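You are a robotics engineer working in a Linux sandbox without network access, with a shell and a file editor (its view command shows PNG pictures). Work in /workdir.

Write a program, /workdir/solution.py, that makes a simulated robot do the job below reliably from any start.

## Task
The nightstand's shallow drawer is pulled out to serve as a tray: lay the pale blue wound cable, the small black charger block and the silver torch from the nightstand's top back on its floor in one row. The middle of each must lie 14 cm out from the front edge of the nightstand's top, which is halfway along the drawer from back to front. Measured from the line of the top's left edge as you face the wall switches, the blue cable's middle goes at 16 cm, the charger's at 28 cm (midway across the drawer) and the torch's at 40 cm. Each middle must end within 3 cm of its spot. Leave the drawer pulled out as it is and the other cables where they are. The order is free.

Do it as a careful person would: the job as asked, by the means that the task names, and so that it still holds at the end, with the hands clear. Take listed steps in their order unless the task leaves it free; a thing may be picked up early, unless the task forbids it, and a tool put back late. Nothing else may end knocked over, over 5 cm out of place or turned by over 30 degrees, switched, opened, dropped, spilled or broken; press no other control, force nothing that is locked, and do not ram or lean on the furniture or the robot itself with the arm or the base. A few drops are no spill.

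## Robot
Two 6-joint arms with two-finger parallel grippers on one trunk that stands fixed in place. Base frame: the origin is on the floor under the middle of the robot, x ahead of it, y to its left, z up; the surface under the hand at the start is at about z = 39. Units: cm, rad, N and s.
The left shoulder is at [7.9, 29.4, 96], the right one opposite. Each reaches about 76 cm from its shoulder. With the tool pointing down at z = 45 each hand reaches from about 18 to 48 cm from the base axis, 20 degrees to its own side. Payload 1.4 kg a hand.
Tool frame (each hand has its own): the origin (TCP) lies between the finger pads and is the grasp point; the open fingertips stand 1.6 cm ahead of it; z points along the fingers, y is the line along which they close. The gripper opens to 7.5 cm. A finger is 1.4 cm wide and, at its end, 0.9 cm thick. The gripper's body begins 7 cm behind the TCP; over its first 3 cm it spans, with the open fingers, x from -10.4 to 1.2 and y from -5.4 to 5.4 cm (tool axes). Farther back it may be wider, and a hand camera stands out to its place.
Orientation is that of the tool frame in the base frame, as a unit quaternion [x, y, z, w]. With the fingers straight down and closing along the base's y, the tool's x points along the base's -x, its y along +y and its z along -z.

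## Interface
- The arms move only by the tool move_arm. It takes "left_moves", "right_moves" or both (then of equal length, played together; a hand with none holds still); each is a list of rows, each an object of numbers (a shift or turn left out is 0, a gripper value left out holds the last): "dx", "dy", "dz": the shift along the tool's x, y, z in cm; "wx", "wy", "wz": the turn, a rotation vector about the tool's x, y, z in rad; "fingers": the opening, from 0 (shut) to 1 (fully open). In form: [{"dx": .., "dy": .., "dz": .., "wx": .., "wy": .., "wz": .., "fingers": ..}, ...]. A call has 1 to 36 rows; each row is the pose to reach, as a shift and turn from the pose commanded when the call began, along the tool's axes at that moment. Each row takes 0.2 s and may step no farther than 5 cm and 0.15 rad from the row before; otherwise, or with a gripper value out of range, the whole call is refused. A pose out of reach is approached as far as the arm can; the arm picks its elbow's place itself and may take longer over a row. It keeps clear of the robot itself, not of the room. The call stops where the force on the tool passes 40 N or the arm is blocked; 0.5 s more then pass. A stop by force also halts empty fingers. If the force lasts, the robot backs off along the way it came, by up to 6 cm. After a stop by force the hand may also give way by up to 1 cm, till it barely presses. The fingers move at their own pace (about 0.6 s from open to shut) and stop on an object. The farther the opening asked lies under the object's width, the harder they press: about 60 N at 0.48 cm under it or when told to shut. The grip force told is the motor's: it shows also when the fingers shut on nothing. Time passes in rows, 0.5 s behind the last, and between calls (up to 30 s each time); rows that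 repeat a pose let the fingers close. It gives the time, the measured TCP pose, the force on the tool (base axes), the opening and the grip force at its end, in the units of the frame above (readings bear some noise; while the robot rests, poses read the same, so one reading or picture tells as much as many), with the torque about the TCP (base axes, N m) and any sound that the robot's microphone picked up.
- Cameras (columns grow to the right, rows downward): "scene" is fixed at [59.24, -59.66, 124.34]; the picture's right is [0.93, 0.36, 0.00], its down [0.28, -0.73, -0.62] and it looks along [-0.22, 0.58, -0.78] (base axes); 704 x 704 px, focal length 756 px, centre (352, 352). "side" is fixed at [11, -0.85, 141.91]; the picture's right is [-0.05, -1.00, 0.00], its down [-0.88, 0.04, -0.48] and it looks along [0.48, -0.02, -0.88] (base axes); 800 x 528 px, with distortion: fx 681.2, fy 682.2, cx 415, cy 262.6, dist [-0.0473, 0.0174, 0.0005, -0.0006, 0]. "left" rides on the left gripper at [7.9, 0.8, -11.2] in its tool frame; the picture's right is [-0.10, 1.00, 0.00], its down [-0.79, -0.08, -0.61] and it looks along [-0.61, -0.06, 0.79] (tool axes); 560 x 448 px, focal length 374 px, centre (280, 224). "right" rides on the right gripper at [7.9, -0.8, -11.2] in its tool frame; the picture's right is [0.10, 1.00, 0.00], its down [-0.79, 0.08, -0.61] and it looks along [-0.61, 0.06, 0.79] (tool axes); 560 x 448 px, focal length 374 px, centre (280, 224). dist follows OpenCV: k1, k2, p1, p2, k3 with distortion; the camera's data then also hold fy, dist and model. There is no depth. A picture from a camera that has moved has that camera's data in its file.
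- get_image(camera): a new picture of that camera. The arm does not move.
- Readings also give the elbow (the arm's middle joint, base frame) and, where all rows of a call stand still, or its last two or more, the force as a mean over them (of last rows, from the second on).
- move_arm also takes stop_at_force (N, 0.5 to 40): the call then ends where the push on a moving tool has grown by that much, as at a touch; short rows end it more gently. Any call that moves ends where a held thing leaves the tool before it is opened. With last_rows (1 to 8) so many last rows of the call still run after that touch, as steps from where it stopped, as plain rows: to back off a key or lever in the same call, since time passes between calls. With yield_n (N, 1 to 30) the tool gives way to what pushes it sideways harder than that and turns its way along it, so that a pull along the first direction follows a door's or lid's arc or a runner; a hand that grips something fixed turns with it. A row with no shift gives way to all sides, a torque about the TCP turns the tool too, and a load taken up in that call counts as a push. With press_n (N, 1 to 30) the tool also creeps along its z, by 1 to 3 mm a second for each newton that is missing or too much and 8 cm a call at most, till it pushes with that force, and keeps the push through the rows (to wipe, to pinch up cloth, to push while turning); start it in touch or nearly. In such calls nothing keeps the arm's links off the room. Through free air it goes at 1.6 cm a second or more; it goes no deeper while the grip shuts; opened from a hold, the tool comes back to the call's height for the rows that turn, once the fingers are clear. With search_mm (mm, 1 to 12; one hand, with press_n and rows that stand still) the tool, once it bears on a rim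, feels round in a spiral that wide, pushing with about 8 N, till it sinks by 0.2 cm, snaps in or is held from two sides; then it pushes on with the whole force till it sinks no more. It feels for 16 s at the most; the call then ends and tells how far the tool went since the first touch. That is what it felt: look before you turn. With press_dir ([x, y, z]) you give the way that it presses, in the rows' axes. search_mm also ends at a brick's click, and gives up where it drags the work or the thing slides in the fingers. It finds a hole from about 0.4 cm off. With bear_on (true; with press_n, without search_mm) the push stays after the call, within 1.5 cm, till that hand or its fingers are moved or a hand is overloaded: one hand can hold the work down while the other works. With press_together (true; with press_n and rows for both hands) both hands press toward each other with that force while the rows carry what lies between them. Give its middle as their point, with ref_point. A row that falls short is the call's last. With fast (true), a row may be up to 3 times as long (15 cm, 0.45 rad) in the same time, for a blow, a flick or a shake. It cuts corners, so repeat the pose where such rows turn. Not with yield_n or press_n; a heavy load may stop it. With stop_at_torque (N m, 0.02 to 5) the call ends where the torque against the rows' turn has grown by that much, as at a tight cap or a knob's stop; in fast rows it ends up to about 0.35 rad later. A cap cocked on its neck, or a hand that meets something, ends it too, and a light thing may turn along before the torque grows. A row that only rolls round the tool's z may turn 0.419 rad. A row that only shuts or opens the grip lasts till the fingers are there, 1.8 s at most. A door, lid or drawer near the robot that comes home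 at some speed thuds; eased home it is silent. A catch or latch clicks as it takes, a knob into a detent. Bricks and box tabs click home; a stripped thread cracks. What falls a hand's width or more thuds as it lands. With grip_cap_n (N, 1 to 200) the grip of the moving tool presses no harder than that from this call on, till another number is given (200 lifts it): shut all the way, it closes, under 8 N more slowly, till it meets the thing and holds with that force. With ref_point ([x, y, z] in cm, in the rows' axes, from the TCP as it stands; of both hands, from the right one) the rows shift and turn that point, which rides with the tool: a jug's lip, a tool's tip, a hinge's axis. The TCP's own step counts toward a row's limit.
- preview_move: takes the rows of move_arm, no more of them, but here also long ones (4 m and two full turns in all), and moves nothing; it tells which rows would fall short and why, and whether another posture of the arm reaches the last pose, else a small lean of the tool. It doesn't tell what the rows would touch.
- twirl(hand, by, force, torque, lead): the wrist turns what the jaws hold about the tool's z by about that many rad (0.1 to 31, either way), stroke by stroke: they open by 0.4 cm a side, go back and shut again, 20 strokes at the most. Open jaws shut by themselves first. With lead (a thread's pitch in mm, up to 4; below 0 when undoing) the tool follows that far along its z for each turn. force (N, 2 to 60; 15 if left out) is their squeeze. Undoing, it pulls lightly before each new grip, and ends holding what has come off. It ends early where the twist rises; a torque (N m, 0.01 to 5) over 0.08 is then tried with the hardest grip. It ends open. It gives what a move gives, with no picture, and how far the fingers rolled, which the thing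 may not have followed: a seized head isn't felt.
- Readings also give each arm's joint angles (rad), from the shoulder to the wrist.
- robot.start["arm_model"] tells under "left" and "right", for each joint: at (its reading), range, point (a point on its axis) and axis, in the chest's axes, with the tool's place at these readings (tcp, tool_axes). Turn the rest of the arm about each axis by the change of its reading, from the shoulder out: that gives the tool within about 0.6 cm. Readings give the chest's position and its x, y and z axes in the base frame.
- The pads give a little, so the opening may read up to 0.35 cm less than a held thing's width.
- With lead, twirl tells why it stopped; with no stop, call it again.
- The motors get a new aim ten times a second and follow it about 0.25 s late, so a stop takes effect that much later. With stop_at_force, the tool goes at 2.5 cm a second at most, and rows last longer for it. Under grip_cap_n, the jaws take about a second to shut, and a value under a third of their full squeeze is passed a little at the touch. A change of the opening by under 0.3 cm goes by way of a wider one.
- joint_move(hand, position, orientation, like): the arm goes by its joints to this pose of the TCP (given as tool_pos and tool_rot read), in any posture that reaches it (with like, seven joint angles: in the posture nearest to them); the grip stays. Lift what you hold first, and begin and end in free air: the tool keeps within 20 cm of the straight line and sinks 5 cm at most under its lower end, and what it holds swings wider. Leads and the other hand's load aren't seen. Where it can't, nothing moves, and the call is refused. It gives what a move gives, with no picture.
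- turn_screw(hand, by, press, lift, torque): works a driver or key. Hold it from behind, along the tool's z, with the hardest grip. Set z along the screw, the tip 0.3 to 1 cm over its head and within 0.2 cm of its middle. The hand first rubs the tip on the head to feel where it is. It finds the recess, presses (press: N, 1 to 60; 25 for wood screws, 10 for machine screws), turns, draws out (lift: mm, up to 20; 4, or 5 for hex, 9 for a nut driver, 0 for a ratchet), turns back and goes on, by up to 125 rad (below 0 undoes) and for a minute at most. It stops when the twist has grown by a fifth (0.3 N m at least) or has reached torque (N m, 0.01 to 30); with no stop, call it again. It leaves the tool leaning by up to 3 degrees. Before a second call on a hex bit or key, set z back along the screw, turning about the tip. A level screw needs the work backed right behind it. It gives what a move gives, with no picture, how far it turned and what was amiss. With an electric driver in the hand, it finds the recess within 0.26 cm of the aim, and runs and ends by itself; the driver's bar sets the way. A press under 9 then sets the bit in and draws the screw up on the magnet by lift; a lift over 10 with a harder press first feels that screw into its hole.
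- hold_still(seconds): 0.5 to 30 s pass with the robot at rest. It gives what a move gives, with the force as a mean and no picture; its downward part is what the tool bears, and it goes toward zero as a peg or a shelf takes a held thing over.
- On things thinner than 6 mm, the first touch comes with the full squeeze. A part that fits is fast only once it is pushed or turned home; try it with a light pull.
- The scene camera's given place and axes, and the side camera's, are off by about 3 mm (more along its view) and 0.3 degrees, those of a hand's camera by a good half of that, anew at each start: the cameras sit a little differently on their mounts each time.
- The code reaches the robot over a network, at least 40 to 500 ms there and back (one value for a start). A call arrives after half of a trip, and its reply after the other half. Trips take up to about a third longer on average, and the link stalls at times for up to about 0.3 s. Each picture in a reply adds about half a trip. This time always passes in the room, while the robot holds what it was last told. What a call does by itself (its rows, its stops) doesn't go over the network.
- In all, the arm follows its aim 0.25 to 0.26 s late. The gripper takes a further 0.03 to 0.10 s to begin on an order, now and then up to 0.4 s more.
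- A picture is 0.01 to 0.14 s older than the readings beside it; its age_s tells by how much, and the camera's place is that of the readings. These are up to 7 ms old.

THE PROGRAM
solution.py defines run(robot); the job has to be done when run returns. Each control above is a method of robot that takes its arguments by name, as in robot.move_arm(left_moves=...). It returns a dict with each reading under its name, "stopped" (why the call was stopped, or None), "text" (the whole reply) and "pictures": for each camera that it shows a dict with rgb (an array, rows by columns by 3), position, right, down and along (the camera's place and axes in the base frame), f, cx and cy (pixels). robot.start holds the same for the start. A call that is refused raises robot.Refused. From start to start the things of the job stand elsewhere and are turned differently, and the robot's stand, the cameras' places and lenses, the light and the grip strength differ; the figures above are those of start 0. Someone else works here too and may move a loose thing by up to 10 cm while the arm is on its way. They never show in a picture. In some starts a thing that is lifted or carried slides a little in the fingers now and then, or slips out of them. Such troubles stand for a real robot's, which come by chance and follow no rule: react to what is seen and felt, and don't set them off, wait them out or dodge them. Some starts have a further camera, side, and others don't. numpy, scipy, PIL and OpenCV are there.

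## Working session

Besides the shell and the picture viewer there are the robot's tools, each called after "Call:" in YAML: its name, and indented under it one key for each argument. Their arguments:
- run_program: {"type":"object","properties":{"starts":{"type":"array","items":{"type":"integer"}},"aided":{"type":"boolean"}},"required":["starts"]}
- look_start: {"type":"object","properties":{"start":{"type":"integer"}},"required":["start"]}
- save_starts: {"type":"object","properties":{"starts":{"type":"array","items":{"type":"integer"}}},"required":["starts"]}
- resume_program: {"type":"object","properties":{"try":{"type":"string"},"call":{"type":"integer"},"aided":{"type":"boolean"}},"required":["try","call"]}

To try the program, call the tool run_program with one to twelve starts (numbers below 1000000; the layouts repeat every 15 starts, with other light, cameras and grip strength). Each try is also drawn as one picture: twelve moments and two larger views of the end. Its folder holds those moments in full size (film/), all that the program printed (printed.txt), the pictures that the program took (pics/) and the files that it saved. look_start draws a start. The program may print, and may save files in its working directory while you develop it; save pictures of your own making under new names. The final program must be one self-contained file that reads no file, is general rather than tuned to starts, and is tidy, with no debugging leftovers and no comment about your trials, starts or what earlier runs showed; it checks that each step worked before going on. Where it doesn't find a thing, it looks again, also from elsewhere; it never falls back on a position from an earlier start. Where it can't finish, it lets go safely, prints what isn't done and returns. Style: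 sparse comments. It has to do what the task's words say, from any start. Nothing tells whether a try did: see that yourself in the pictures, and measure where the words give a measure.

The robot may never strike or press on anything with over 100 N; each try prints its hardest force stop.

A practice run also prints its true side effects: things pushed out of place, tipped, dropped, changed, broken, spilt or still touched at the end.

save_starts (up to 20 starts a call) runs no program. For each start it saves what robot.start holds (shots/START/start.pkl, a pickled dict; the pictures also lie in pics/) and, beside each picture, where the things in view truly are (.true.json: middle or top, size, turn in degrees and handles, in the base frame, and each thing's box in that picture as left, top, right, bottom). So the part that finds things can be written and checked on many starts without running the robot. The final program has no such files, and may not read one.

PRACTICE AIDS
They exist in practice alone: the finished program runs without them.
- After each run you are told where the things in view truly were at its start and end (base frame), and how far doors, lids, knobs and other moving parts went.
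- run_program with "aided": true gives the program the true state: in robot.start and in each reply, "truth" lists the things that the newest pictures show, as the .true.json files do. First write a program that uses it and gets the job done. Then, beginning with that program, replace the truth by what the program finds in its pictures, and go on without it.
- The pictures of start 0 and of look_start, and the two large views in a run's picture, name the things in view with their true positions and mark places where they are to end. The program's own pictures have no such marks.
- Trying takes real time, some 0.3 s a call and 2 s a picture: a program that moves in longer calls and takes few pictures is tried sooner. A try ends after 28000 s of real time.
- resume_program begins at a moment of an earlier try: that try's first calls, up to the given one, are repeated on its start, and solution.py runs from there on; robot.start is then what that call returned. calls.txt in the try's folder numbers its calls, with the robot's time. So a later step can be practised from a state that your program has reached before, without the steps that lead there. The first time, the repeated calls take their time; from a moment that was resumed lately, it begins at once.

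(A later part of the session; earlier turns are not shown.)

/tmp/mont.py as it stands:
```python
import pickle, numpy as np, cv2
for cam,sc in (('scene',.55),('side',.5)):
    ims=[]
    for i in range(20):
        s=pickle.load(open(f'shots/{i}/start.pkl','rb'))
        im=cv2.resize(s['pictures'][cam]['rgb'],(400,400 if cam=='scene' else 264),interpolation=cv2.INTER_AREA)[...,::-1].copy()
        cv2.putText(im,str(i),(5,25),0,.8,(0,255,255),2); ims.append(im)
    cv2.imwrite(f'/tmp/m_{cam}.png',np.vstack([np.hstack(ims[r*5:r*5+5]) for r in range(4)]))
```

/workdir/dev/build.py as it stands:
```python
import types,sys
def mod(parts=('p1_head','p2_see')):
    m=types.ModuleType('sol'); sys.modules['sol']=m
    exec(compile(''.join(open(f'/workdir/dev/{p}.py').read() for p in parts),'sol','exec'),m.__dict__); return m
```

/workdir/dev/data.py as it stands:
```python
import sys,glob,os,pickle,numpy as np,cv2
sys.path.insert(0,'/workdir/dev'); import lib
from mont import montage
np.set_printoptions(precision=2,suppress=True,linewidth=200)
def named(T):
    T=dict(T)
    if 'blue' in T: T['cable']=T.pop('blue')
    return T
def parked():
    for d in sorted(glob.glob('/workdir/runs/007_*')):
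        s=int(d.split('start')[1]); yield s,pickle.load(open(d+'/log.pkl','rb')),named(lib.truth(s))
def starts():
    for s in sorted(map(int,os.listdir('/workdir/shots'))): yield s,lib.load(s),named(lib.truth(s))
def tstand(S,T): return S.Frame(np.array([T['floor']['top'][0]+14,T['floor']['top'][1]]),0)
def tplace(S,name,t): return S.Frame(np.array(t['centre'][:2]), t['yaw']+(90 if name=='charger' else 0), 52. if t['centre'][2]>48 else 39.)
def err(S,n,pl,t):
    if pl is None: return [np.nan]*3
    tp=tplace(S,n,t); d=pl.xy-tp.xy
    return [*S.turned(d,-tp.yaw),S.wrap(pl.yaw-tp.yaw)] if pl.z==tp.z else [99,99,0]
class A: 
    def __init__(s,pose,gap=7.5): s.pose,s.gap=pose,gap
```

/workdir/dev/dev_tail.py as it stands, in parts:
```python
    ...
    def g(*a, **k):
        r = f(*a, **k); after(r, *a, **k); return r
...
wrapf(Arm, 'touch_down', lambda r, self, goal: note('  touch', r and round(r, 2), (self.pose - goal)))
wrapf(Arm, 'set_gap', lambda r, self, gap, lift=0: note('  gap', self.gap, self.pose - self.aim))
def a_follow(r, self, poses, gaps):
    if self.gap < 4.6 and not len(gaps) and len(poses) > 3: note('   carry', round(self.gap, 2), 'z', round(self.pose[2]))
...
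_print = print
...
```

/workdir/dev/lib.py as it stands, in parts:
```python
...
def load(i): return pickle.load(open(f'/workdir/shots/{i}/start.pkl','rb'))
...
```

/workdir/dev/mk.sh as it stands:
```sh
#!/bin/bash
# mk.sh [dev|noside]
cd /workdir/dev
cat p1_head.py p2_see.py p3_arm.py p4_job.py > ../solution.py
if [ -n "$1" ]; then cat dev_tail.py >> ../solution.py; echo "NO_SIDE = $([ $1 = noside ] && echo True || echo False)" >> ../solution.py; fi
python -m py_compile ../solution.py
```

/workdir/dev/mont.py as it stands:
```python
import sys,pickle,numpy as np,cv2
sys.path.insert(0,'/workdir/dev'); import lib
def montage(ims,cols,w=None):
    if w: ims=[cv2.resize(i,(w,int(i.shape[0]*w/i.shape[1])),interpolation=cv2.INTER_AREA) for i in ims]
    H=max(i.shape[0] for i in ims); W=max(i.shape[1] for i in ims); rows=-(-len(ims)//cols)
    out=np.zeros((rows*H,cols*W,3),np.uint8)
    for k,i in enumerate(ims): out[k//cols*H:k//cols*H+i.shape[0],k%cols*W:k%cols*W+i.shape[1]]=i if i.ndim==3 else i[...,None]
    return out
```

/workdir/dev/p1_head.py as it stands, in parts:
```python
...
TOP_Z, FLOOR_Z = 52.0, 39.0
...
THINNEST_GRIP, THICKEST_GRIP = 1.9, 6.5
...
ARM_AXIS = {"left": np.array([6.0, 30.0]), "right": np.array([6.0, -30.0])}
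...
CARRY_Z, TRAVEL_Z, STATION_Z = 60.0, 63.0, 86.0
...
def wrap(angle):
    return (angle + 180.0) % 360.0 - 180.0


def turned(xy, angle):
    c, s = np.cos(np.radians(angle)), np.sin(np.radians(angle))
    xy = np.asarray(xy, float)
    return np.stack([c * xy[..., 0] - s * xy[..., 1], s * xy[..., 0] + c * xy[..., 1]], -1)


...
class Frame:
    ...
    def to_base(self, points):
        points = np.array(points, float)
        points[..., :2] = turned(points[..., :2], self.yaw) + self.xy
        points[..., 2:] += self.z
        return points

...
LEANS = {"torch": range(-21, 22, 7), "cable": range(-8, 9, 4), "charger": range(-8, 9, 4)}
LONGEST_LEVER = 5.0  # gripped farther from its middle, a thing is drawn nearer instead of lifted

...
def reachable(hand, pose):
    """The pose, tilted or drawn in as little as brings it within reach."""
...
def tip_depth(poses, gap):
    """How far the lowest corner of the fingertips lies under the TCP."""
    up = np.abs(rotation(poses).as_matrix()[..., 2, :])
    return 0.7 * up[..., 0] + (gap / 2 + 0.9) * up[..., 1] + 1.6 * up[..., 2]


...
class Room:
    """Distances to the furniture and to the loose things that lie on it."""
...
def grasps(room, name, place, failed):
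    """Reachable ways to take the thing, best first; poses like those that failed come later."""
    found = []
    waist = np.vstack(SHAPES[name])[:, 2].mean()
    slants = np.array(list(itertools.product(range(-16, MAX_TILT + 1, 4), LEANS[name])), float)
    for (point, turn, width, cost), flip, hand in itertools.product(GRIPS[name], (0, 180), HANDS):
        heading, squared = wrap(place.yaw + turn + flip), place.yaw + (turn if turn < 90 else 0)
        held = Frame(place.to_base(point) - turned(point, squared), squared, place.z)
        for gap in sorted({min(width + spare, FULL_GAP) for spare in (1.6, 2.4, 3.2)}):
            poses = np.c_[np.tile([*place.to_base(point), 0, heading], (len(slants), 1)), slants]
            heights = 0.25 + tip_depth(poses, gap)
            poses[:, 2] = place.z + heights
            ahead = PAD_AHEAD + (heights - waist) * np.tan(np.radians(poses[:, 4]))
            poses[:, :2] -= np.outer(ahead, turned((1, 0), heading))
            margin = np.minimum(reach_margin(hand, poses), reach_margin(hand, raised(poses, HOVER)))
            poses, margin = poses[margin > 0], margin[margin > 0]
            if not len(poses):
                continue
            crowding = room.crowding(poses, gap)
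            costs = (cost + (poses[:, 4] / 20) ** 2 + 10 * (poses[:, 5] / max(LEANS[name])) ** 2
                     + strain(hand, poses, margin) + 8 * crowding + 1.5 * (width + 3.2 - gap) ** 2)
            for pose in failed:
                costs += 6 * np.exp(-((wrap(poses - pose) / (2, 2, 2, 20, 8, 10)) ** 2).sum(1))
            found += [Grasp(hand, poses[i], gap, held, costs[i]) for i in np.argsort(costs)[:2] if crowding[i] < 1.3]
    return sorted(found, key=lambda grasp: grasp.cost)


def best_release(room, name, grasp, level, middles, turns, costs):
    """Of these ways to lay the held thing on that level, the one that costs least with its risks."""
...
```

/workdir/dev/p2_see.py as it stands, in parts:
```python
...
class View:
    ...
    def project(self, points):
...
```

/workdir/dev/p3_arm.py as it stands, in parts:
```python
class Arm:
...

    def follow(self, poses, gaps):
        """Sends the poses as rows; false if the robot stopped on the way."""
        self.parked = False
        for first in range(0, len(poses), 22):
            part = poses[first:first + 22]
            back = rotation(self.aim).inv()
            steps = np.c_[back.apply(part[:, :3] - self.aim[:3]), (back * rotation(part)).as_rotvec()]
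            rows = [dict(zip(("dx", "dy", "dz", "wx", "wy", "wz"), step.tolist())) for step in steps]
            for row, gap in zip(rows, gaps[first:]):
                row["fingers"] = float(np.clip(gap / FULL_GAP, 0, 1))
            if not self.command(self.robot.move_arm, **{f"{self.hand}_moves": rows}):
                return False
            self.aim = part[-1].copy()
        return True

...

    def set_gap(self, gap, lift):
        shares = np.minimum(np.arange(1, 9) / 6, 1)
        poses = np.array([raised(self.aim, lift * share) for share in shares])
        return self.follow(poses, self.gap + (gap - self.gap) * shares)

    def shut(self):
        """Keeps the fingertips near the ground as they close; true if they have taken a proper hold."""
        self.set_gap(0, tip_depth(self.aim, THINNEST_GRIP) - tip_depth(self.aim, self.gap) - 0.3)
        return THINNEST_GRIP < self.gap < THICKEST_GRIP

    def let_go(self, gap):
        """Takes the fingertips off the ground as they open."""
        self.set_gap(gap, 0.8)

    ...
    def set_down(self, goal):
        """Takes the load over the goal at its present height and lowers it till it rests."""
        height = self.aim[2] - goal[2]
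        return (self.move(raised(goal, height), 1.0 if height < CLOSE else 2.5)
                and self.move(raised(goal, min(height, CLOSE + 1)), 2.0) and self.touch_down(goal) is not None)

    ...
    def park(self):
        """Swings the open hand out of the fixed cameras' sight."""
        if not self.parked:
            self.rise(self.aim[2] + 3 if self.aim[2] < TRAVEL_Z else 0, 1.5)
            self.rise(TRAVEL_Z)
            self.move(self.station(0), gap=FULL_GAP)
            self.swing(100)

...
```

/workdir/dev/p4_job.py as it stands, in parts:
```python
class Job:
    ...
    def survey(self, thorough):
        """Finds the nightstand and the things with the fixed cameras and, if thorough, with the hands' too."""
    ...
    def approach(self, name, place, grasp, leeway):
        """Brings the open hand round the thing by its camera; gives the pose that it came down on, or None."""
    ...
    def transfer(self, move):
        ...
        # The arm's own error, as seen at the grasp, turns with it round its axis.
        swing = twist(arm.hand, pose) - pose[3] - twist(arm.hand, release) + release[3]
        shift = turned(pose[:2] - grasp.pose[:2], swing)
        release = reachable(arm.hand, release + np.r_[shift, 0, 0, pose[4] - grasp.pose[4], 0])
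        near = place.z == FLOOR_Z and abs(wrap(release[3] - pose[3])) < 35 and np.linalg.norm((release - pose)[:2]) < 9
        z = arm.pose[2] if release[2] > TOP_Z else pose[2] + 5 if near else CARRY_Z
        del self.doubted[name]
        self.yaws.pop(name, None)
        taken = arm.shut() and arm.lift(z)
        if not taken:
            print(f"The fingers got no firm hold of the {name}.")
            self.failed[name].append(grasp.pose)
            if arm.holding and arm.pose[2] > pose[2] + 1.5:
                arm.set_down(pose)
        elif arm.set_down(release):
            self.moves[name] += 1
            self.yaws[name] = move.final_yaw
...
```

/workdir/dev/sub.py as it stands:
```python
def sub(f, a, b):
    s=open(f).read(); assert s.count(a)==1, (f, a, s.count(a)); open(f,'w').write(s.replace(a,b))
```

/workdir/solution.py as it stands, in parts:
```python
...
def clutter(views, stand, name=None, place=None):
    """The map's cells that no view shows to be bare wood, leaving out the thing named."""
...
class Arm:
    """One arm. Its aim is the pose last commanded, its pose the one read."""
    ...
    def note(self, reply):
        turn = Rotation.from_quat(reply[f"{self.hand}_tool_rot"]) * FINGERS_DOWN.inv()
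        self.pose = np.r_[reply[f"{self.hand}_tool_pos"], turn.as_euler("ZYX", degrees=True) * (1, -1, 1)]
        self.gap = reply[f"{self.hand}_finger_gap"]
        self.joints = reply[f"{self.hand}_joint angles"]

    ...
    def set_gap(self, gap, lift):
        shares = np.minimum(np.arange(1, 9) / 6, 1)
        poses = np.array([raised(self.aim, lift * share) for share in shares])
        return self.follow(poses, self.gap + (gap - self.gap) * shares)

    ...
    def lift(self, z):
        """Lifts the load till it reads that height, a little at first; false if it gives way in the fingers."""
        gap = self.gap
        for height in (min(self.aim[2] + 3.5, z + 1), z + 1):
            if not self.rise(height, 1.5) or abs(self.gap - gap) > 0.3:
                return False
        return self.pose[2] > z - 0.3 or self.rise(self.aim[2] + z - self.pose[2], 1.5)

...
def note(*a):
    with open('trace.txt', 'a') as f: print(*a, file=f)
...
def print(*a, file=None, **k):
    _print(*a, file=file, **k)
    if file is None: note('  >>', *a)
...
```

View /workdir/runs/024_start35/close.png

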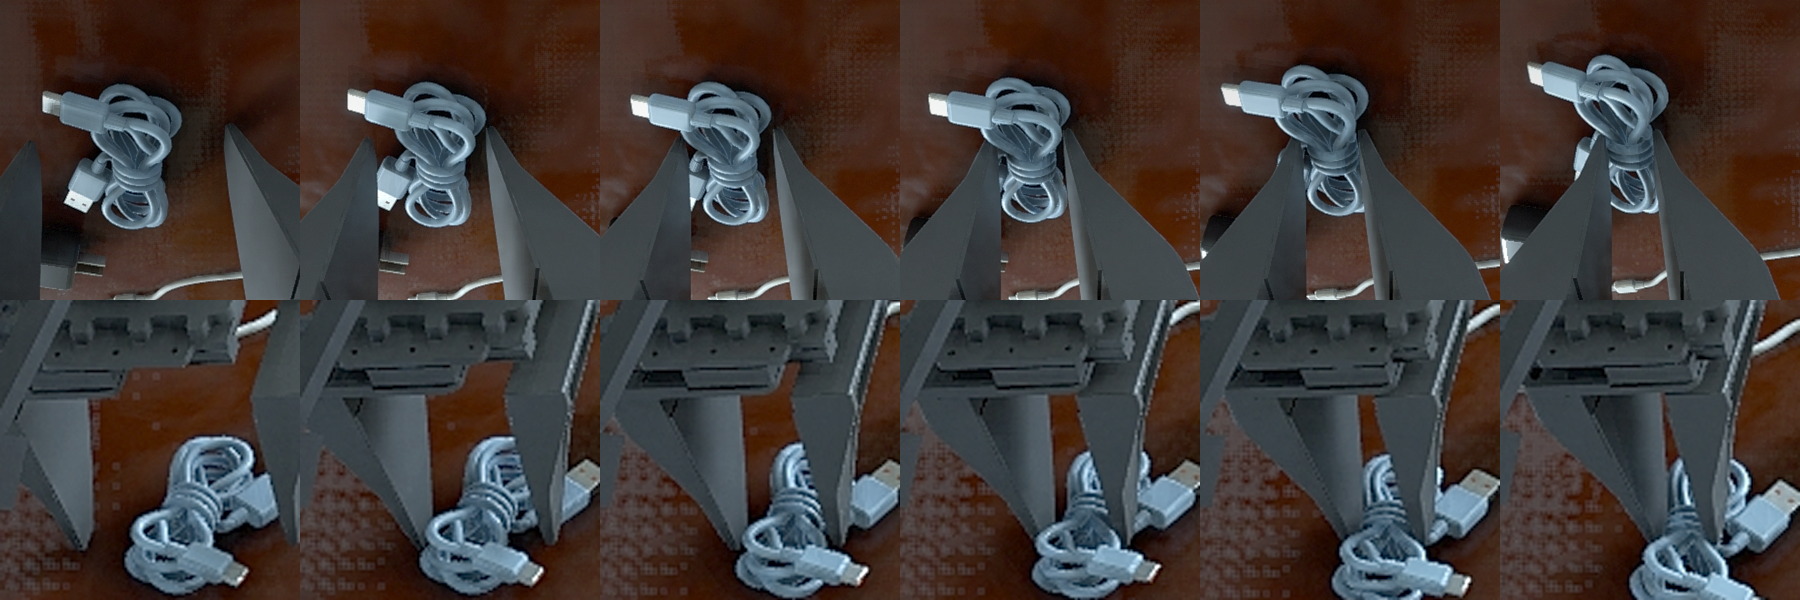

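```bash
cd /workdir/dev; tail -2 ../runs/023_start27/calls.txt; cat > exp4_tail.py <<'E'

def run(robot):
    arm = Arm(robot, 'left'); arm.aim = arm.pose.copy()
    print(arm.pose)
    r = robot.hold_still(seconds=0.5); print(r['left_ft_force'])
    arm.set_gap(0, -1.2); g = arm.gap; print(arm.pose)
    r = robot.hold_still(seconds=0.5); print(r['left_ft_force'])
    ok = arm.lift(60); print('RESULT', g, arm.gap, ok)
E
./mk.sh dev; cat exp4_tail.py >> ../solution.py
```

```text
23 35.0 s move_arm
24 38.0 s move_arm
```

Call:
resume_program:
  try: "023_start35"
  call: 23

```text
start 35: the program ran to its end; ended at 42 s after 4 calls; force stops 0; side effects: none; picture: runs/025_start35/film.png
truly, at the start (base frame, cm): charger middle [51.7, 12.0, 53.1], turned -90.0 degrees; nightstand drawer top [33.0, 5.1, 39.0], turned -90.0 degrees; torch middle [65.4, -19.4, 54.2], turned 0.0 degrees; wound cable middle [53.7, 20.6, 52.9], turned -78.0 degrees; wound cable middle [55.4, -2.1, 53.4], turned -139.0 degrees; small plug middle [56.8, 5.4, 52.3], turned 123.0 degrees; wound cable middle [41.8, -12.9, 40.1], turned -90.0 degrees; nightstand drawer middle [35.0, 5.1, 41.9], slid to 30.0 (shut 0.0, open 30.0); wide plug middle [68.3, -8.2, 52.4], turned -171.0 degrees; nightstand drawer ring middle [15.8, 5.1, 43.5], turned to 0.0 degrees (shut 0.0, open 100.0)
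truly, at the end (base frame, cm): charger middle [51.7, 12.0, 53.1], turned -90.0 degrees; nightstand drawer top [33.0, 5.1, 39.0], turned -90.0 degrees; torch middle [65.4, -19.4, 54.2], turned 0.0 degrees; wound cable middle [53.1, 20.4, 52.9], turned -104.0 degrees; small plug middle [56.8, 5.4, 52.3], turned 123.0 degrees; wound cable middle [55.4, -2.1, 53.4], turned -139.0 degrees; charging cable middle [75.0, 8.0, 52.3]; nightstand drawer middle [35.0, 5.1, 41.9], slid to 30.0 (shut 0.0, open 30.0); handset cord middle [7.2, -58.3, 55.9]; wide plug middle [68.3, -8.2, 52.4], turned -171.0 degrees; hash key middle [27.3, -62.8, 58.5], slid to -0.0 (shut 0.0, open 0.2); zero key middle [27.3, -60.6, 58.5], slid to -0.0 (shut 0.0, open 0.2); star key middle [27.3, -58.4, 58.5], slid to -0.0 (shut 0.0, open 0.2); wound cable middle [41.8, -12.9, 40.1], turned -90.0 degrees; nine key middle [29.7, -62.8, 58.5], slid to -0.0 (shut 0.0, open 0.2); eight key middle [29.7, -60.6, 58.5], slid to -0.0 (shut 0.0, open 0.2)
truly, parts that move: nightstand drawer slides from 0 (shut) to 300 (open) mm: 300 at the start, 300 to 300 on the way, 300 at the end; nightstand drawer ring turns from 0 (shut) to 100 (open) degrees: 0 at the start, 0 to 0 on the way, 0 at the end; hash key slides from 0 (shut) to 2 (open) mm: -0 at the start, -0 to -0 on the way, -0 at the end; zero key slides from 0 (shut) to 2 (open) mm: -0 at the start, -0 to -0 on the way, -0 at the end; star key slides from 0 (shut) to 2 (open) mm: -0 at the start, -0 to -0 on the way, -0 at the end; nine key slides from 0 (shut) to 2 (open) mm: -0 at the start, -0 to -0 on the way, -0 at the end; eight key slides from 0 (shut) to 2 (open) mm: -0 at the start, -0 to -0 on the way, -0 at the end
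[ 55.6  20.8  54.3 -80.1  12.1   0.9]
[5.8, -1.4, -1.6]
[ 56.5  20.4  54.6 -80.3  12.9   1.6]
[4.5, -0.4, 3.6]
The left arm was stopped: stopped in row 4 (left hand): the held thing left the tool; the commanded pose is now the measured one
RESULT 2.01 0.0 False
```

Call:
resume_program:
  try: "023_start27"
  call: 23

```text
start 27: the program ran to its end; ended at 42 s after 5 calls; force stops 0; side effects: hank is still touched; picture: runs/026_start27/film.png
truly, at the start (base frame, cm): charger middle [56.7, 12.0, 53.1], turned -90.0 degrees; nightstand drawer top [38.0, 5.1, 39.0], turned -90.0 degrees; torch middle [67.6, -17.1, 54.2], turned 0.0 degrees; wound cable middle [58.6, 22.3, 52.9], turned 85.0 degrees; wound cable middle [60.4, -2.1, 53.4], turned -139.0 degrees; small plug middle [61.8, 5.4, 52.3], turned 123.0 degrees; wound cable middle [46.8, -12.9, 40.1], turned -90.0 degrees; nightstand drawer middle [40.0, 5.1, 41.9], slid to 30.0 (shut 0.0, open 30.0)
truly, at the end (base frame, cm): charger middle [56.7, 12.0, 53.1], turned -90.0 degrees; nightstand drawer top [38.0, 5.1, 39.0], turned -90.0 degrees; torch middle [67.6, -17.1, 54.2], turned 0.0 degrees; wound cable middle [58.6, 22.9, 57.5], turned 63.0 degrees; small plug middle [61.8, 5.4, 52.3], turned 123.0 degrees; wound cable middle [60.4, -2.1, 53.4], turned -139.0 degrees; charging cable middle [80.0, 8.0, 52.3]; nightstand drawer middle [40.0, 5.1, 41.9], slid to 30.0 (shut 0.0, open 30.0); handset cord middle [12.2, -58.3, 55.9]; wide plug middle [73.3, -8.2, 52.4], turned -171.0 degrees; wound cable middle [46.8, -12.9, 40.1], turned -90.0 degrees; hash key middle [32.3, -62.8, 58.5], slid to -0.0 (shut 0.0, open 0.2); zero key middle [32.3, -60.6, 58.5],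 slid to -0.0 (shut 0.0, open 0.2); star key middle [32.3, -58.4, 58.5], slid to -0.0 (shut 0.0, open 0.2); nine key middle [34.7, -62.8, 58.5], slid to -0.0 (shut 0.0, open 0.2); eight key middle [34.7, -60.6, 58.5], slid to -0.0 (shut 0.0, open 0.2)
truly, parts that move: nightstand drawer slides from 0 (shut) to 300 (open) mm: 300 at the start, 300 to 300 on the way, 300 at the end; four key slides from 0 (shut) to 2 (open) mm: -0 at the start, -0 to -0 on the way, -0 at the end; one key slides from 0 (shut) to 2 (open) mm: -0 at the start, -0 to -0 on the way, -0 at the end; seven key slides from 0 (shut) to 2 (open) mm: -0 at the start, -0 to -0 on the way, -0 at the end; star key slides from 0 (shut) to 2 (open) mm: -0 at the start, -0 to -0 on the way, -0 at the end; five key slides from 0 (shut) to 2 (open) mm: -0 at the start, -0 to -0 on the way, -0 at the end; two key slides from 0 (shut) to 2 (open) mm: -0 at the start, -0 to -0 on the way, -0 at the end; eight key slides from 0 (shut) to 2 (open) mm: -0 at the start, -0 to -0 on the way, -0 at the end
[57.9 21.4 54.4 54.5 35.8 -1. ]
[6.7, -1.1, -3.4]
[59.7 21.2 55.6 56.4 37.8 -3.4]
[-1.5, -0.6, 6.6]
RESULT 1.77 1.73 True
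```

```bash
cd /workdir/dev; cat > exp4_tail.py <<'E'

def run(robot):
    arm = Arm(robot, 'left'); arm.aim = arm.pose.copy()
    print(arm.pose)
    mv = robot.move_arm
    robot.move_arm = lambda **k: mv(grip_cap_n=12, **k)
    arm.set_gap(0, -0.6); g = arm.gap; print(arm.pose)
    r = robot.hold_still(seconds=0.5); print(r['left_ft_force'], r['left_finger_gap'], r['left_finger_force'])
    ok = arm.lift(60); print('RESULT', g, arm.gap, ok)
    cv2.imwrite('close.png', robot.get_image(camera='left')['pictures']['left']['rgb'][..., ::-1])
E
./mk.sh dev; cat exp4_tail.py >> ../solution.py
```

```text
(no output)
```

Call:
resume_program:
  try: "023_start35"
  call: 23

```text
start 35: the program ran to its end; ended at 43 s after 4 calls; force stops 0; side effects: none; picture: runs/027_start35/film.png
truly, at the start (base frame, cm): charger middle [51.7, 12.0, 53.1], turned -90.0 degrees; nightstand drawer top [33.0, 5.1, 39.0], turned -90.0 degrees; torch middle [65.4, -19.4, 54.2], turned 0.0 degrees; wound cable middle [53.7, 20.6, 52.9], turned -78.0 degrees; wound cable middle [55.4, -2.1, 53.4], turned -139.0 degrees; small plug middle [56.8, 5.4, 52.3], turned 123.0 degrees; wound cable middle [41.8, -12.9, 40.1], turned -90.0 degrees; nightstand drawer middle [35.0, 5.1, 41.9], slid to 30.0 (shut 0.0, open 30.0); wide plug middle [68.3, -8.2, 52.4], turned -171.0 degrees; nightstand drawer ring middle [15.8, 5.1, 43.5], turned to 0.0 degrees (shut 0.0, open 100.0)
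truly, at the end (base frame, cm): charger middle [51.7, 12.0, 53.1], turned -90.0 degrees; nightstand drawer top [33.0, 5.1, 39.0], turned -90.0 degrees; torch middle [65.4, -19.4, 54.2], turned 0.0 degrees; wound cable middle [52.9, 20.9, 52.9], turned -56.0 degrees; small plug middle [56.8, 5.4, 52.3], turned 123.0 degrees; wound cable middle [55.4, -2.1, 53.4], turned -139.0 degrees; charging cable middle [75.0, 8.0, 52.3]; nightstand drawer middle [35.0, 5.1, 41.9], slid to 30.0 (shut 0.0, open 30.0); handset cord middle [7.2, -58.3, 55.9]; wide plug middle [68.3, -8.2, 52.4], turned -171.0 degrees; hash key middle [27.3, -62.8, 58.5], slid to -0.0 (shut 0.0, open 0.2); zero key middle [27.3, -60.6, 58.5], slid to -0.0 (shut 0.0, open 0.2); star key middle [27.3, -58.4, 58.5], slid to -0.0 (shut 0.0, open 0.2); wound cable middle [41.8, -12.9, 40.1], turned -90.0 degrees; nine key middle [29.7, -62.8, 58.5], slid to -0.0 (shut 0.0, open 0.2); eight key middle [29.7, -60.6, 58.5], slid to -0.0 (shut 0.0, open 0.2)
truly, parts that move: nightstand drawer slides from 0 (shut) to 300 (open) mm: 300 at the start, 300 to 300 on the way, 300 at the end; nightstand drawer ring turns from 0 (shut) to 100 (open) degrees: 0 at the start, 0 to 0 on the way, 0 at the end; hash key slides from 0 (shut) to 2 (open) mm: -0 at the start, -0 to -0 on the way, -0 at the end; zero key slides from 0 (shut) to 2 (open) mm: -0 at the start, -0 to -0 on the way, -0 at the end; star key slides from 0 (shut) to 2 (open) mm: -0 at the start, -0 to -0 on the way, -0 at the end; nine key slides from 0 (shut) to 2 (open) mm: -0 at the start, -0 to -0 on the way, -0 at the end; eight key slides from 0 (shut) to 2 (open) mm: -0 at the start, -0 to -0 on the way, -0 at the end
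[ 55.6  20.8  54.3 -80.1  12.1   0.9]
[ 55.8  20.6  54.3 -80.4  12.4   0.7]
[7.1, -0.8, -0.4] 2.76 12.9
The left arm was stopped: stopped in row 4 (left hand): the held thing left the tool; the commanded pose is now the measured one
RESULT 2.76 1.46 False
```

Call:
resume_program:
  try: "023_start27"
  call: 23

```text
start 27: the program ran to its end; ended at 44 s after 5 calls; force stops 0; side effects: hank is still touched; picture: runs/028_start27/film.png
truly, at the start (base frame, cm): charger middle [56.7, 12.0, 53.1], turned -90.0 degrees; nightstand drawer top [38.0, 5.1, 39.0], turned -90.0 degrees; torch middle [67.6, -17.1, 54.2], turned 0.0 degrees; wound cable middle [58.6, 22.3, 52.9], turned 85.0 degrees; wound cable middle [60.4, -2.1, 53.4], turned -139.0 degrees; small plug middle [61.8, 5.4, 52.3], turned 123.0 degrees; wound cable middle [46.8, -12.9, 40.1], turned -90.0 degrees; nightstand drawer middle [40.0, 5.1, 41.9], slid to 30.0 (shut 0.0, open 30.0)
truly, at the end (base frame, cm): charger middle [56.7, 12.0, 53.1], turned -90.0 degrees; nightstand drawer top [38.0, 5.1, 39.0], turned -90.0 degrees; torch middle [67.6, -17.1, 54.2], turned 0.0 degrees; wound cable middle [58.6, 22.9, 58.6], turned 62.0 degrees; small plug middle [61.8, 5.4, 52.3], turned 123.0 degrees; wound cable middle [60.4, -2.1, 53.4], turned -139.0 degrees; charging cable middle [80.0, 8.0, 52.3]; nightstand drawer middle [40.0, 5.1, 41.9], slid to 30.0 (shut 0.0, open 30.0); handset cord middle [12.2, -58.3, 55.9]; wide plug middle [73.3, -8.2, 52.4], turned -171.0 degrees; wound cable middle [46.8, -12.9, 40.1], turned -90.0 degrees; hash key middle [32.3, -62.8, 58.5], slid to -0.0 (shut 0.0, open 0.2); zero key middle [32.3, -60.6, 58.5], slid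 to -0.0 (shut 0.0, open 0.2); star key middle [32.3, -58.4, 58.5], slid to -0.0 (shut 0.0, open 0.2); nine key middle [34.7, -62.8, 58.5], slid to -0.0 (shut 0.0, open 0.2); eight key middle [34.7, -60.6, 58.5], slid to -0.0 (shut 0.0, open 0.2)
truly, parts that move: nightstand drawer slides from 0 (shut) to 300 (open) mm: 300 at the start, 300 to 300 on the way, 300 at the end; hash key slides from 0 (shut) to 2 (open) mm: -0 at the start, -0 to -0 on the way, -0 at the end; zero key slides from 0 (shut) to 2 (open) mm: -0 at the start, -0 to -0 on the way, -0 at the end; star key slides from 0 (shut) to 2 (open) mm: -0 at the start, -0 to -0 on the way, -0 at the end; nine key slides from 0 (shut) to 2 (open) mm: -0 at the start, -0 to -0 on the way, -0 at the end; eight key slides from 0 (shut) to 2 (open) mm: -0 at the start, -0 to -0 on the way, -0 at the end
[57.9 21.4 54.4 54.5 35.8 -1. ]
[57.8 21.5 54.3 54.5 36.3 -0.9]
[-1.9, 0.5, 1.8] 2.71 12.2
RESULT 2.71 2.71 True
```

```bash
cd /workdir/dev; cat > exp4_tail.py <<'E'

def run(robot):
    arm = Arm(robot, 'left'); print(arm.pose)
    for k in range(2):
        arm.note(robot.move_arm(left_moves=[dict(wx=-0.045, dz=0.3)] * 3)); print(arm.pose)
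    arm.aim = arm.pose.copy()
    mv = robot.move_arm
    robot.move_arm = lambda **k: mv(grip_cap_n=15, **k)
    arm.set_gap(0, -0.3); g = arm.gap; print(arm.pose)
    ok = arm.lift(60); print('RESULT', g, arm.gap, ok)
E
./mk.sh dev; cat exp4_tail.py >> ../solution.py; cat herr.py | head -30
```

```text
from lib import *
from scipy.spatial.transform import Rotation as Rot
from scipy.optimize import least_squares
np.set_printoptions(precision=2,suppress=True)
for i in range(20):
    s=load(i)
    for h in ('left','right','scene','side'):
        p=s['pictures'][h]; H,W=p['rgb'].shape[:2]
        P=[];U=[]
        for t in json.load(open(f'/workdir/shots/{i}/pics/000_{h}.true.json'))['things']:
            if 'box' in t and 'size' in t and 'centre' in t:
                b=t['box']
                if b[0]>0 and b[1]>0 and b[2]<W-1 and b[3]<H-1: P.append(t['centre']);U.append([(b[0]+b[2])/2,(b[1]+b[3])/2])
        P=np.array(P);U=np.array(U)
        if len(P)<3: continue
        piv=np.array(s[h+'_tool_pos']) if h in('left','right') else p['position']
        def res(x):
            R=Rot.from_rotvec(np.radians(x[:3])).as_matrix()
            q=dict(p,position=piv+R@(p['position']-piv),right=R@p['right'],down=R@p['down'],along=R@p['along'])
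            return (project(q,P)-U).ravel()
        r=least_squares(res,np.zeros(3),loss='soft_l1')
        print(i,h,len(P),r.x,np.abs(r.fun).max().round(1), 'raw',(-res(np.zeros(3))).reshape(-1,2).mean(0))
```

Call:
resume_program:
  try: "023_start35"
  call: 23

```text
start 35: the program ran to its end; ended at 47 s after 6 calls; force stops 0; side effects: hank is still touched; picture: runs/029_start35/film.png
truly, at the start (base frame, cm): charger middle [51.7, 12.0, 53.1], turned -90.0 degrees; nightstand drawer top [33.0, 5.1, 39.0], turned -90.0 degrees; torch middle [65.4, -19.4, 54.2], turned 0.0 degrees; wound cable middle [53.7, 20.6, 52.9], turned -78.0 degrees; wound cable middle [55.4, -2.1, 53.4], turned -139.0 degrees; small plug middle [56.8, 5.4, 52.3], turned 123.0 degrees; wound cable middle [41.8, -12.9, 40.1], turned -90.0 degrees; nightstand drawer middle [35.0, 5.1, 41.9], slid to 30.0 (shut 0.0, open 30.0); wide plug middle [68.3, -8.2, 52.4], turned -171.0 degrees; nightstand drawer ring middle [15.8, 5.1, 43.5], turned to 0.0 degrees (shut 0.0, open 100.0)
truly, at the end (base frame, cm): charger middle [51.7, 12.0, 53.1], turned -90.0 degrees; nightstand drawer top [33.0, 5.1, 39.0], turned -90.0 degrees; torch middle [65.4, -19.4, 54.2], turned 0.0 degrees; wound cable middle [53.3, 20.7, 58.6], turned -67.0 degrees; small plug middle [56.8, 5.4, 52.3], turned 123.0 degrees; wound cable middle [55.4, -2.1, 53.4], turned -139.0 degrees; charging cable middle [75.0, 8.0, 52.3]; handset cord middle [7.2, -58.3, 55.9]; nightstand drawer middle [35.0, 5.1, 41.9], slid to 30.0 (shut 0.0, open 30.0); wide plug middle [68.3, -8.2, 52.4], turned -171.0 degrees; hash key middle [27.3, -62.8, 58.5], slid to -0.0 (shut 0.0, open 0.2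); zero key middle [27.3, -60.6, 58.5], slid to -0.0 (shut 0.0, open 0.2); star key middle [27.3, -58.4, 58.5], slid to -0.0 (shut 0.0, open 0.2); nine key middle [29.7, -62.8, 58.5], slid to -0.0 (shut 0.0, open 0.2); eight key middle [29.7, -60.6, 58.5], slid to -0.0 (shut 0.0, open 0.2); seven key middle [29.7, -58.4, 58.5], slid to -0.0 (shut 0.0, open 0.2)
truly, parts that move: nightstand drawer slides from 0 (shut) to 300 (open) mm: 300 at the start, 300 to 300 on the way, 300 at the end; nightstand drawer ring turns from 0 (shut) to 100 (open) degrees: 0 at the start, 0 to 0 on the way, 0 at the end; hash key slides from 0 (shut) to 2 (open) mm: -0 at the start, -0 to -0 on the way, -0 at the end; zero key slides from 0 (shut) to 2 (open) mm: -0 at the start, -0 to -0 on the way, -0 at the end; star key slides from 0 (shut) to 2 (open) mm: -0 at the start, -0 to -0 on the way, -0 at the end; nine key slides from 0 (shut) to 2 (open) mm: -0 at the start, -0 to -0 on the way, -0 at the end; eight key slides from 0 (shut) to 2 (open) mm: -0 at the start, -0 to -0 on the way, -0 at the end; seven key slides from 0 (shut) to 2 (open) mm: -0 at the start, -0 to -0 on the way, -0 at the end
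[ 55.6  20.8  54.3 -80.1  12.1   0.9]
[ 55.4  20.7  54.3 -79.9  12.    2.3]
[ 55.2  20.7  54.2 -79.9  11.8   4.2]
[ 55.8  20.7  54.2 -80.3  12.1   6. ]
RESULT 2.74 2.74 True
```

```bash
cd /workdir/dev; cat > herr2.py <<'E'
from data import *
import build; S=build.mod()
from scipy.spatial.transform import Rotation as Rot
from scipy.optimize import least_squares
import json
R={}
def solve(p,piv,P,U):
    def res(x):
        M=Rot.from_rotvec(np.radians(x[:3])).as_matrix()
        q=dict(p,position=piv+x[3:]+M@(p['position']-piv),right=M@p['right'],down=M@p['down'],along=M@p['along'])
        return np.r_[(lib.project(q,P)-U).ravel(),x[3:]*2]
    return least_squares(res,np.zeros(6),loss='soft_l1').x
for i in sorted(map(int,os.listdir('/workdir/shots'))):
    s=lib.load(i)
    for h in ('left','right'):
        p=s['pictures'][h]; H,W=p['rgb'].shape[:2]; P=[];U=[]
        for t in json.load(open(f'/workdir/shots/{i}/pics/000_{h}.true.json'))['things']:
            if 'box' in t and 'size' in t and 'centre' in t and max(t['size'])<18:
                b=t['box']
                if b[0]>0 and b[1]>0 and b[2]<W-1 and b[3]<H-1: P.append(t['centre']);U.append([(b[0]+b[2])/2,(b[1]+b[3])/2])
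        if len(P)<3: continue
        piv=np.array(s[h+'_tool_pos']); x=solve(p,piv,np.array(P),np.array(U))
        o=piv[:2]-S.ARM_AXIS[h]; b=np.degrees(np.arctan2(o[1],o[0]))
        R.setdefault(h,[]).append([*S.turned(x[:2],-b),x[2],*S.turned(x[3:5],-b),x[5]])
for h,a in R.items(): a=np.array(a); print(h,len(a),'rot out/across/z, shift',np.median(a,0),a.std(0))
E
python herr2.py
```

```text
left 100 rot out/across/z, shift [-1.16  0.73  0.73  0.31  0.17 -0.06] [2.01 2.83 2.99 1.11 0.95 0.44]
right 100 rot out/across/z, shift [-1.38  0.42 -1.01  0.33  0.25 -0.05] [2.06 2.23 2.44 0.46 0.87 0.25]
```

```bash
cd /workdir/dev; python - <<'E'
from sub import sub
sub('p1_head.py', '''LONGEST_LEVER =''', '''DIP = {"torch": 0, "cable": 4, "charger": 0}  # a lean that keeps a finger from riding over the cable's low plug
SQUEEZE = {"torch": 200, "cable": 20, "charger": 200}  # N
LONGEST_LEVER =''')
sub('p1_head.py', '''            costs = (cost + (poses[:, 4] / 20) ** 2 + 10 * (poses[:, 5] / max(LEANS[name])) ** 2
''', '''            lean = (poses[:, 5] - (-DIP[name] if flip else DIP[name])) / max(LEANS[name])
            costs = (cost + (poses[:, 4] / 20) ** 2 + 10 * lean**2
''')
sub('p3_arm.py', '''    def follow(self, poses, gaps):''', '''    def follow(self, poses, gaps, **options):''')
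sub('p3_arm.py', '''**{f"{self.hand}_moves": rows}):''', '''**{f"{self.hand}_moves": rows}, **options):''')
sub('p3_arm.py', '''    def set_gap(self, gap, lift):''', '''    def set_gap(self, gap, lift, **options):''')
sub('p3_arm.py', '''self.gap + (gap - self.gap) * shares)''', '''self.gap + (gap - self.gap) * shares, **options)''')
sub('p3_arm.py', '''    def shut(self):''', '''    def shut(self, force):''')
sub('p3_arm.py', '''        self.set_gap(0, tip_depth(self.aim, THINNEST_GRIP) - tip_depth(self.aim, self.gap) - 0.3)
''', '''        lift = tip_depth(self.aim, THINNEST_GRIP) - tip_depth(self.aim, self.gap) - 0.3
        self.set_gap(0, lift, grip_cap_n=force)
''')
sub('p4_job.py', 'arm.shut() and', 'arm.shut(SQUEEZE[name]) and')
sub('dev_tail.py', "lambda r, self, gap, lift=0:", "lambda r, self, gap, lift=0, **k:")
sub('dev_tail.py', "def a_follow(r, self, poses, gaps):", "def a_follow(r, self, poses, gaps, **k):")
E
cat > exp3_tail.py <<'E'

def run(robot):
    robot.start['pictures'] = dict.fromkeys(['scene', 'side'])
    job = Job(robot); out = []
    rng = np.random.default_rng(int(robot.start['left_tool_pos'][0] * 100))
    try:
        for k in range(12):
            DIP['cable'], SQUEEZE['cable'] = (4, 20) if k % 3 < 2 else (0, 20)
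            job.survey(False); place = job.places['cable']
            if place is None or place.z != TOP_Z: break
            room = Room(job.stand, clutter(job.views, job.stand, 'cable', place))
            gs = [g for g in grasps(room, 'cable', place, []) if g.hand == 'left']
            if not gs: break
            grasp = gs[0]; arm = job.arms['left']
            if k == 0: home = job.stand.to_base([6.5, 19.0])
            pose = job.approach('cable', place, grasp, 5)
            if pose is None: continue
            ok = arm.shut(SQUEEZE['cable']); g = arm.gap
            ok = ok and arm.lift(CARRY_Z - 1)
            out.append(f"{DIP['cable']} t{wrap(pose[3] - place.yaw):.0f} h{pose[3]:.0f} {pose[4]:.0f}/{pose[5]:.0f} {g:.2f} {arm.gap:.2f} {'ok' if ok else 'FAIL'}")
            if ok:
                turns = rng.uniform(-180, 180, 40)
                c, rel = best_release(room, 'cable', grasp, TOP_Z, np.tile(home, (40, 1)), turns, -np.abs(turns) / 40 + rng.uniform(0, 3, 40))
                arm.set_down(reachable('left', rel + np.r_[pose[:2] - grasp.pose[:2], 0, 0, 0, 0]) if c < 1e3 else pose)
            elif arm.holding and arm.pose[2] > pose[2] + 1.5: arm.set_down(pose)
            arm.let_go(grasp.gap)
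        job.arms['left'].park()
    finally: _print(' | '.join(out))
E
./mk.sh dev; cat exp3_tail.py >> ../solution.py
```

```text
(no output)
```

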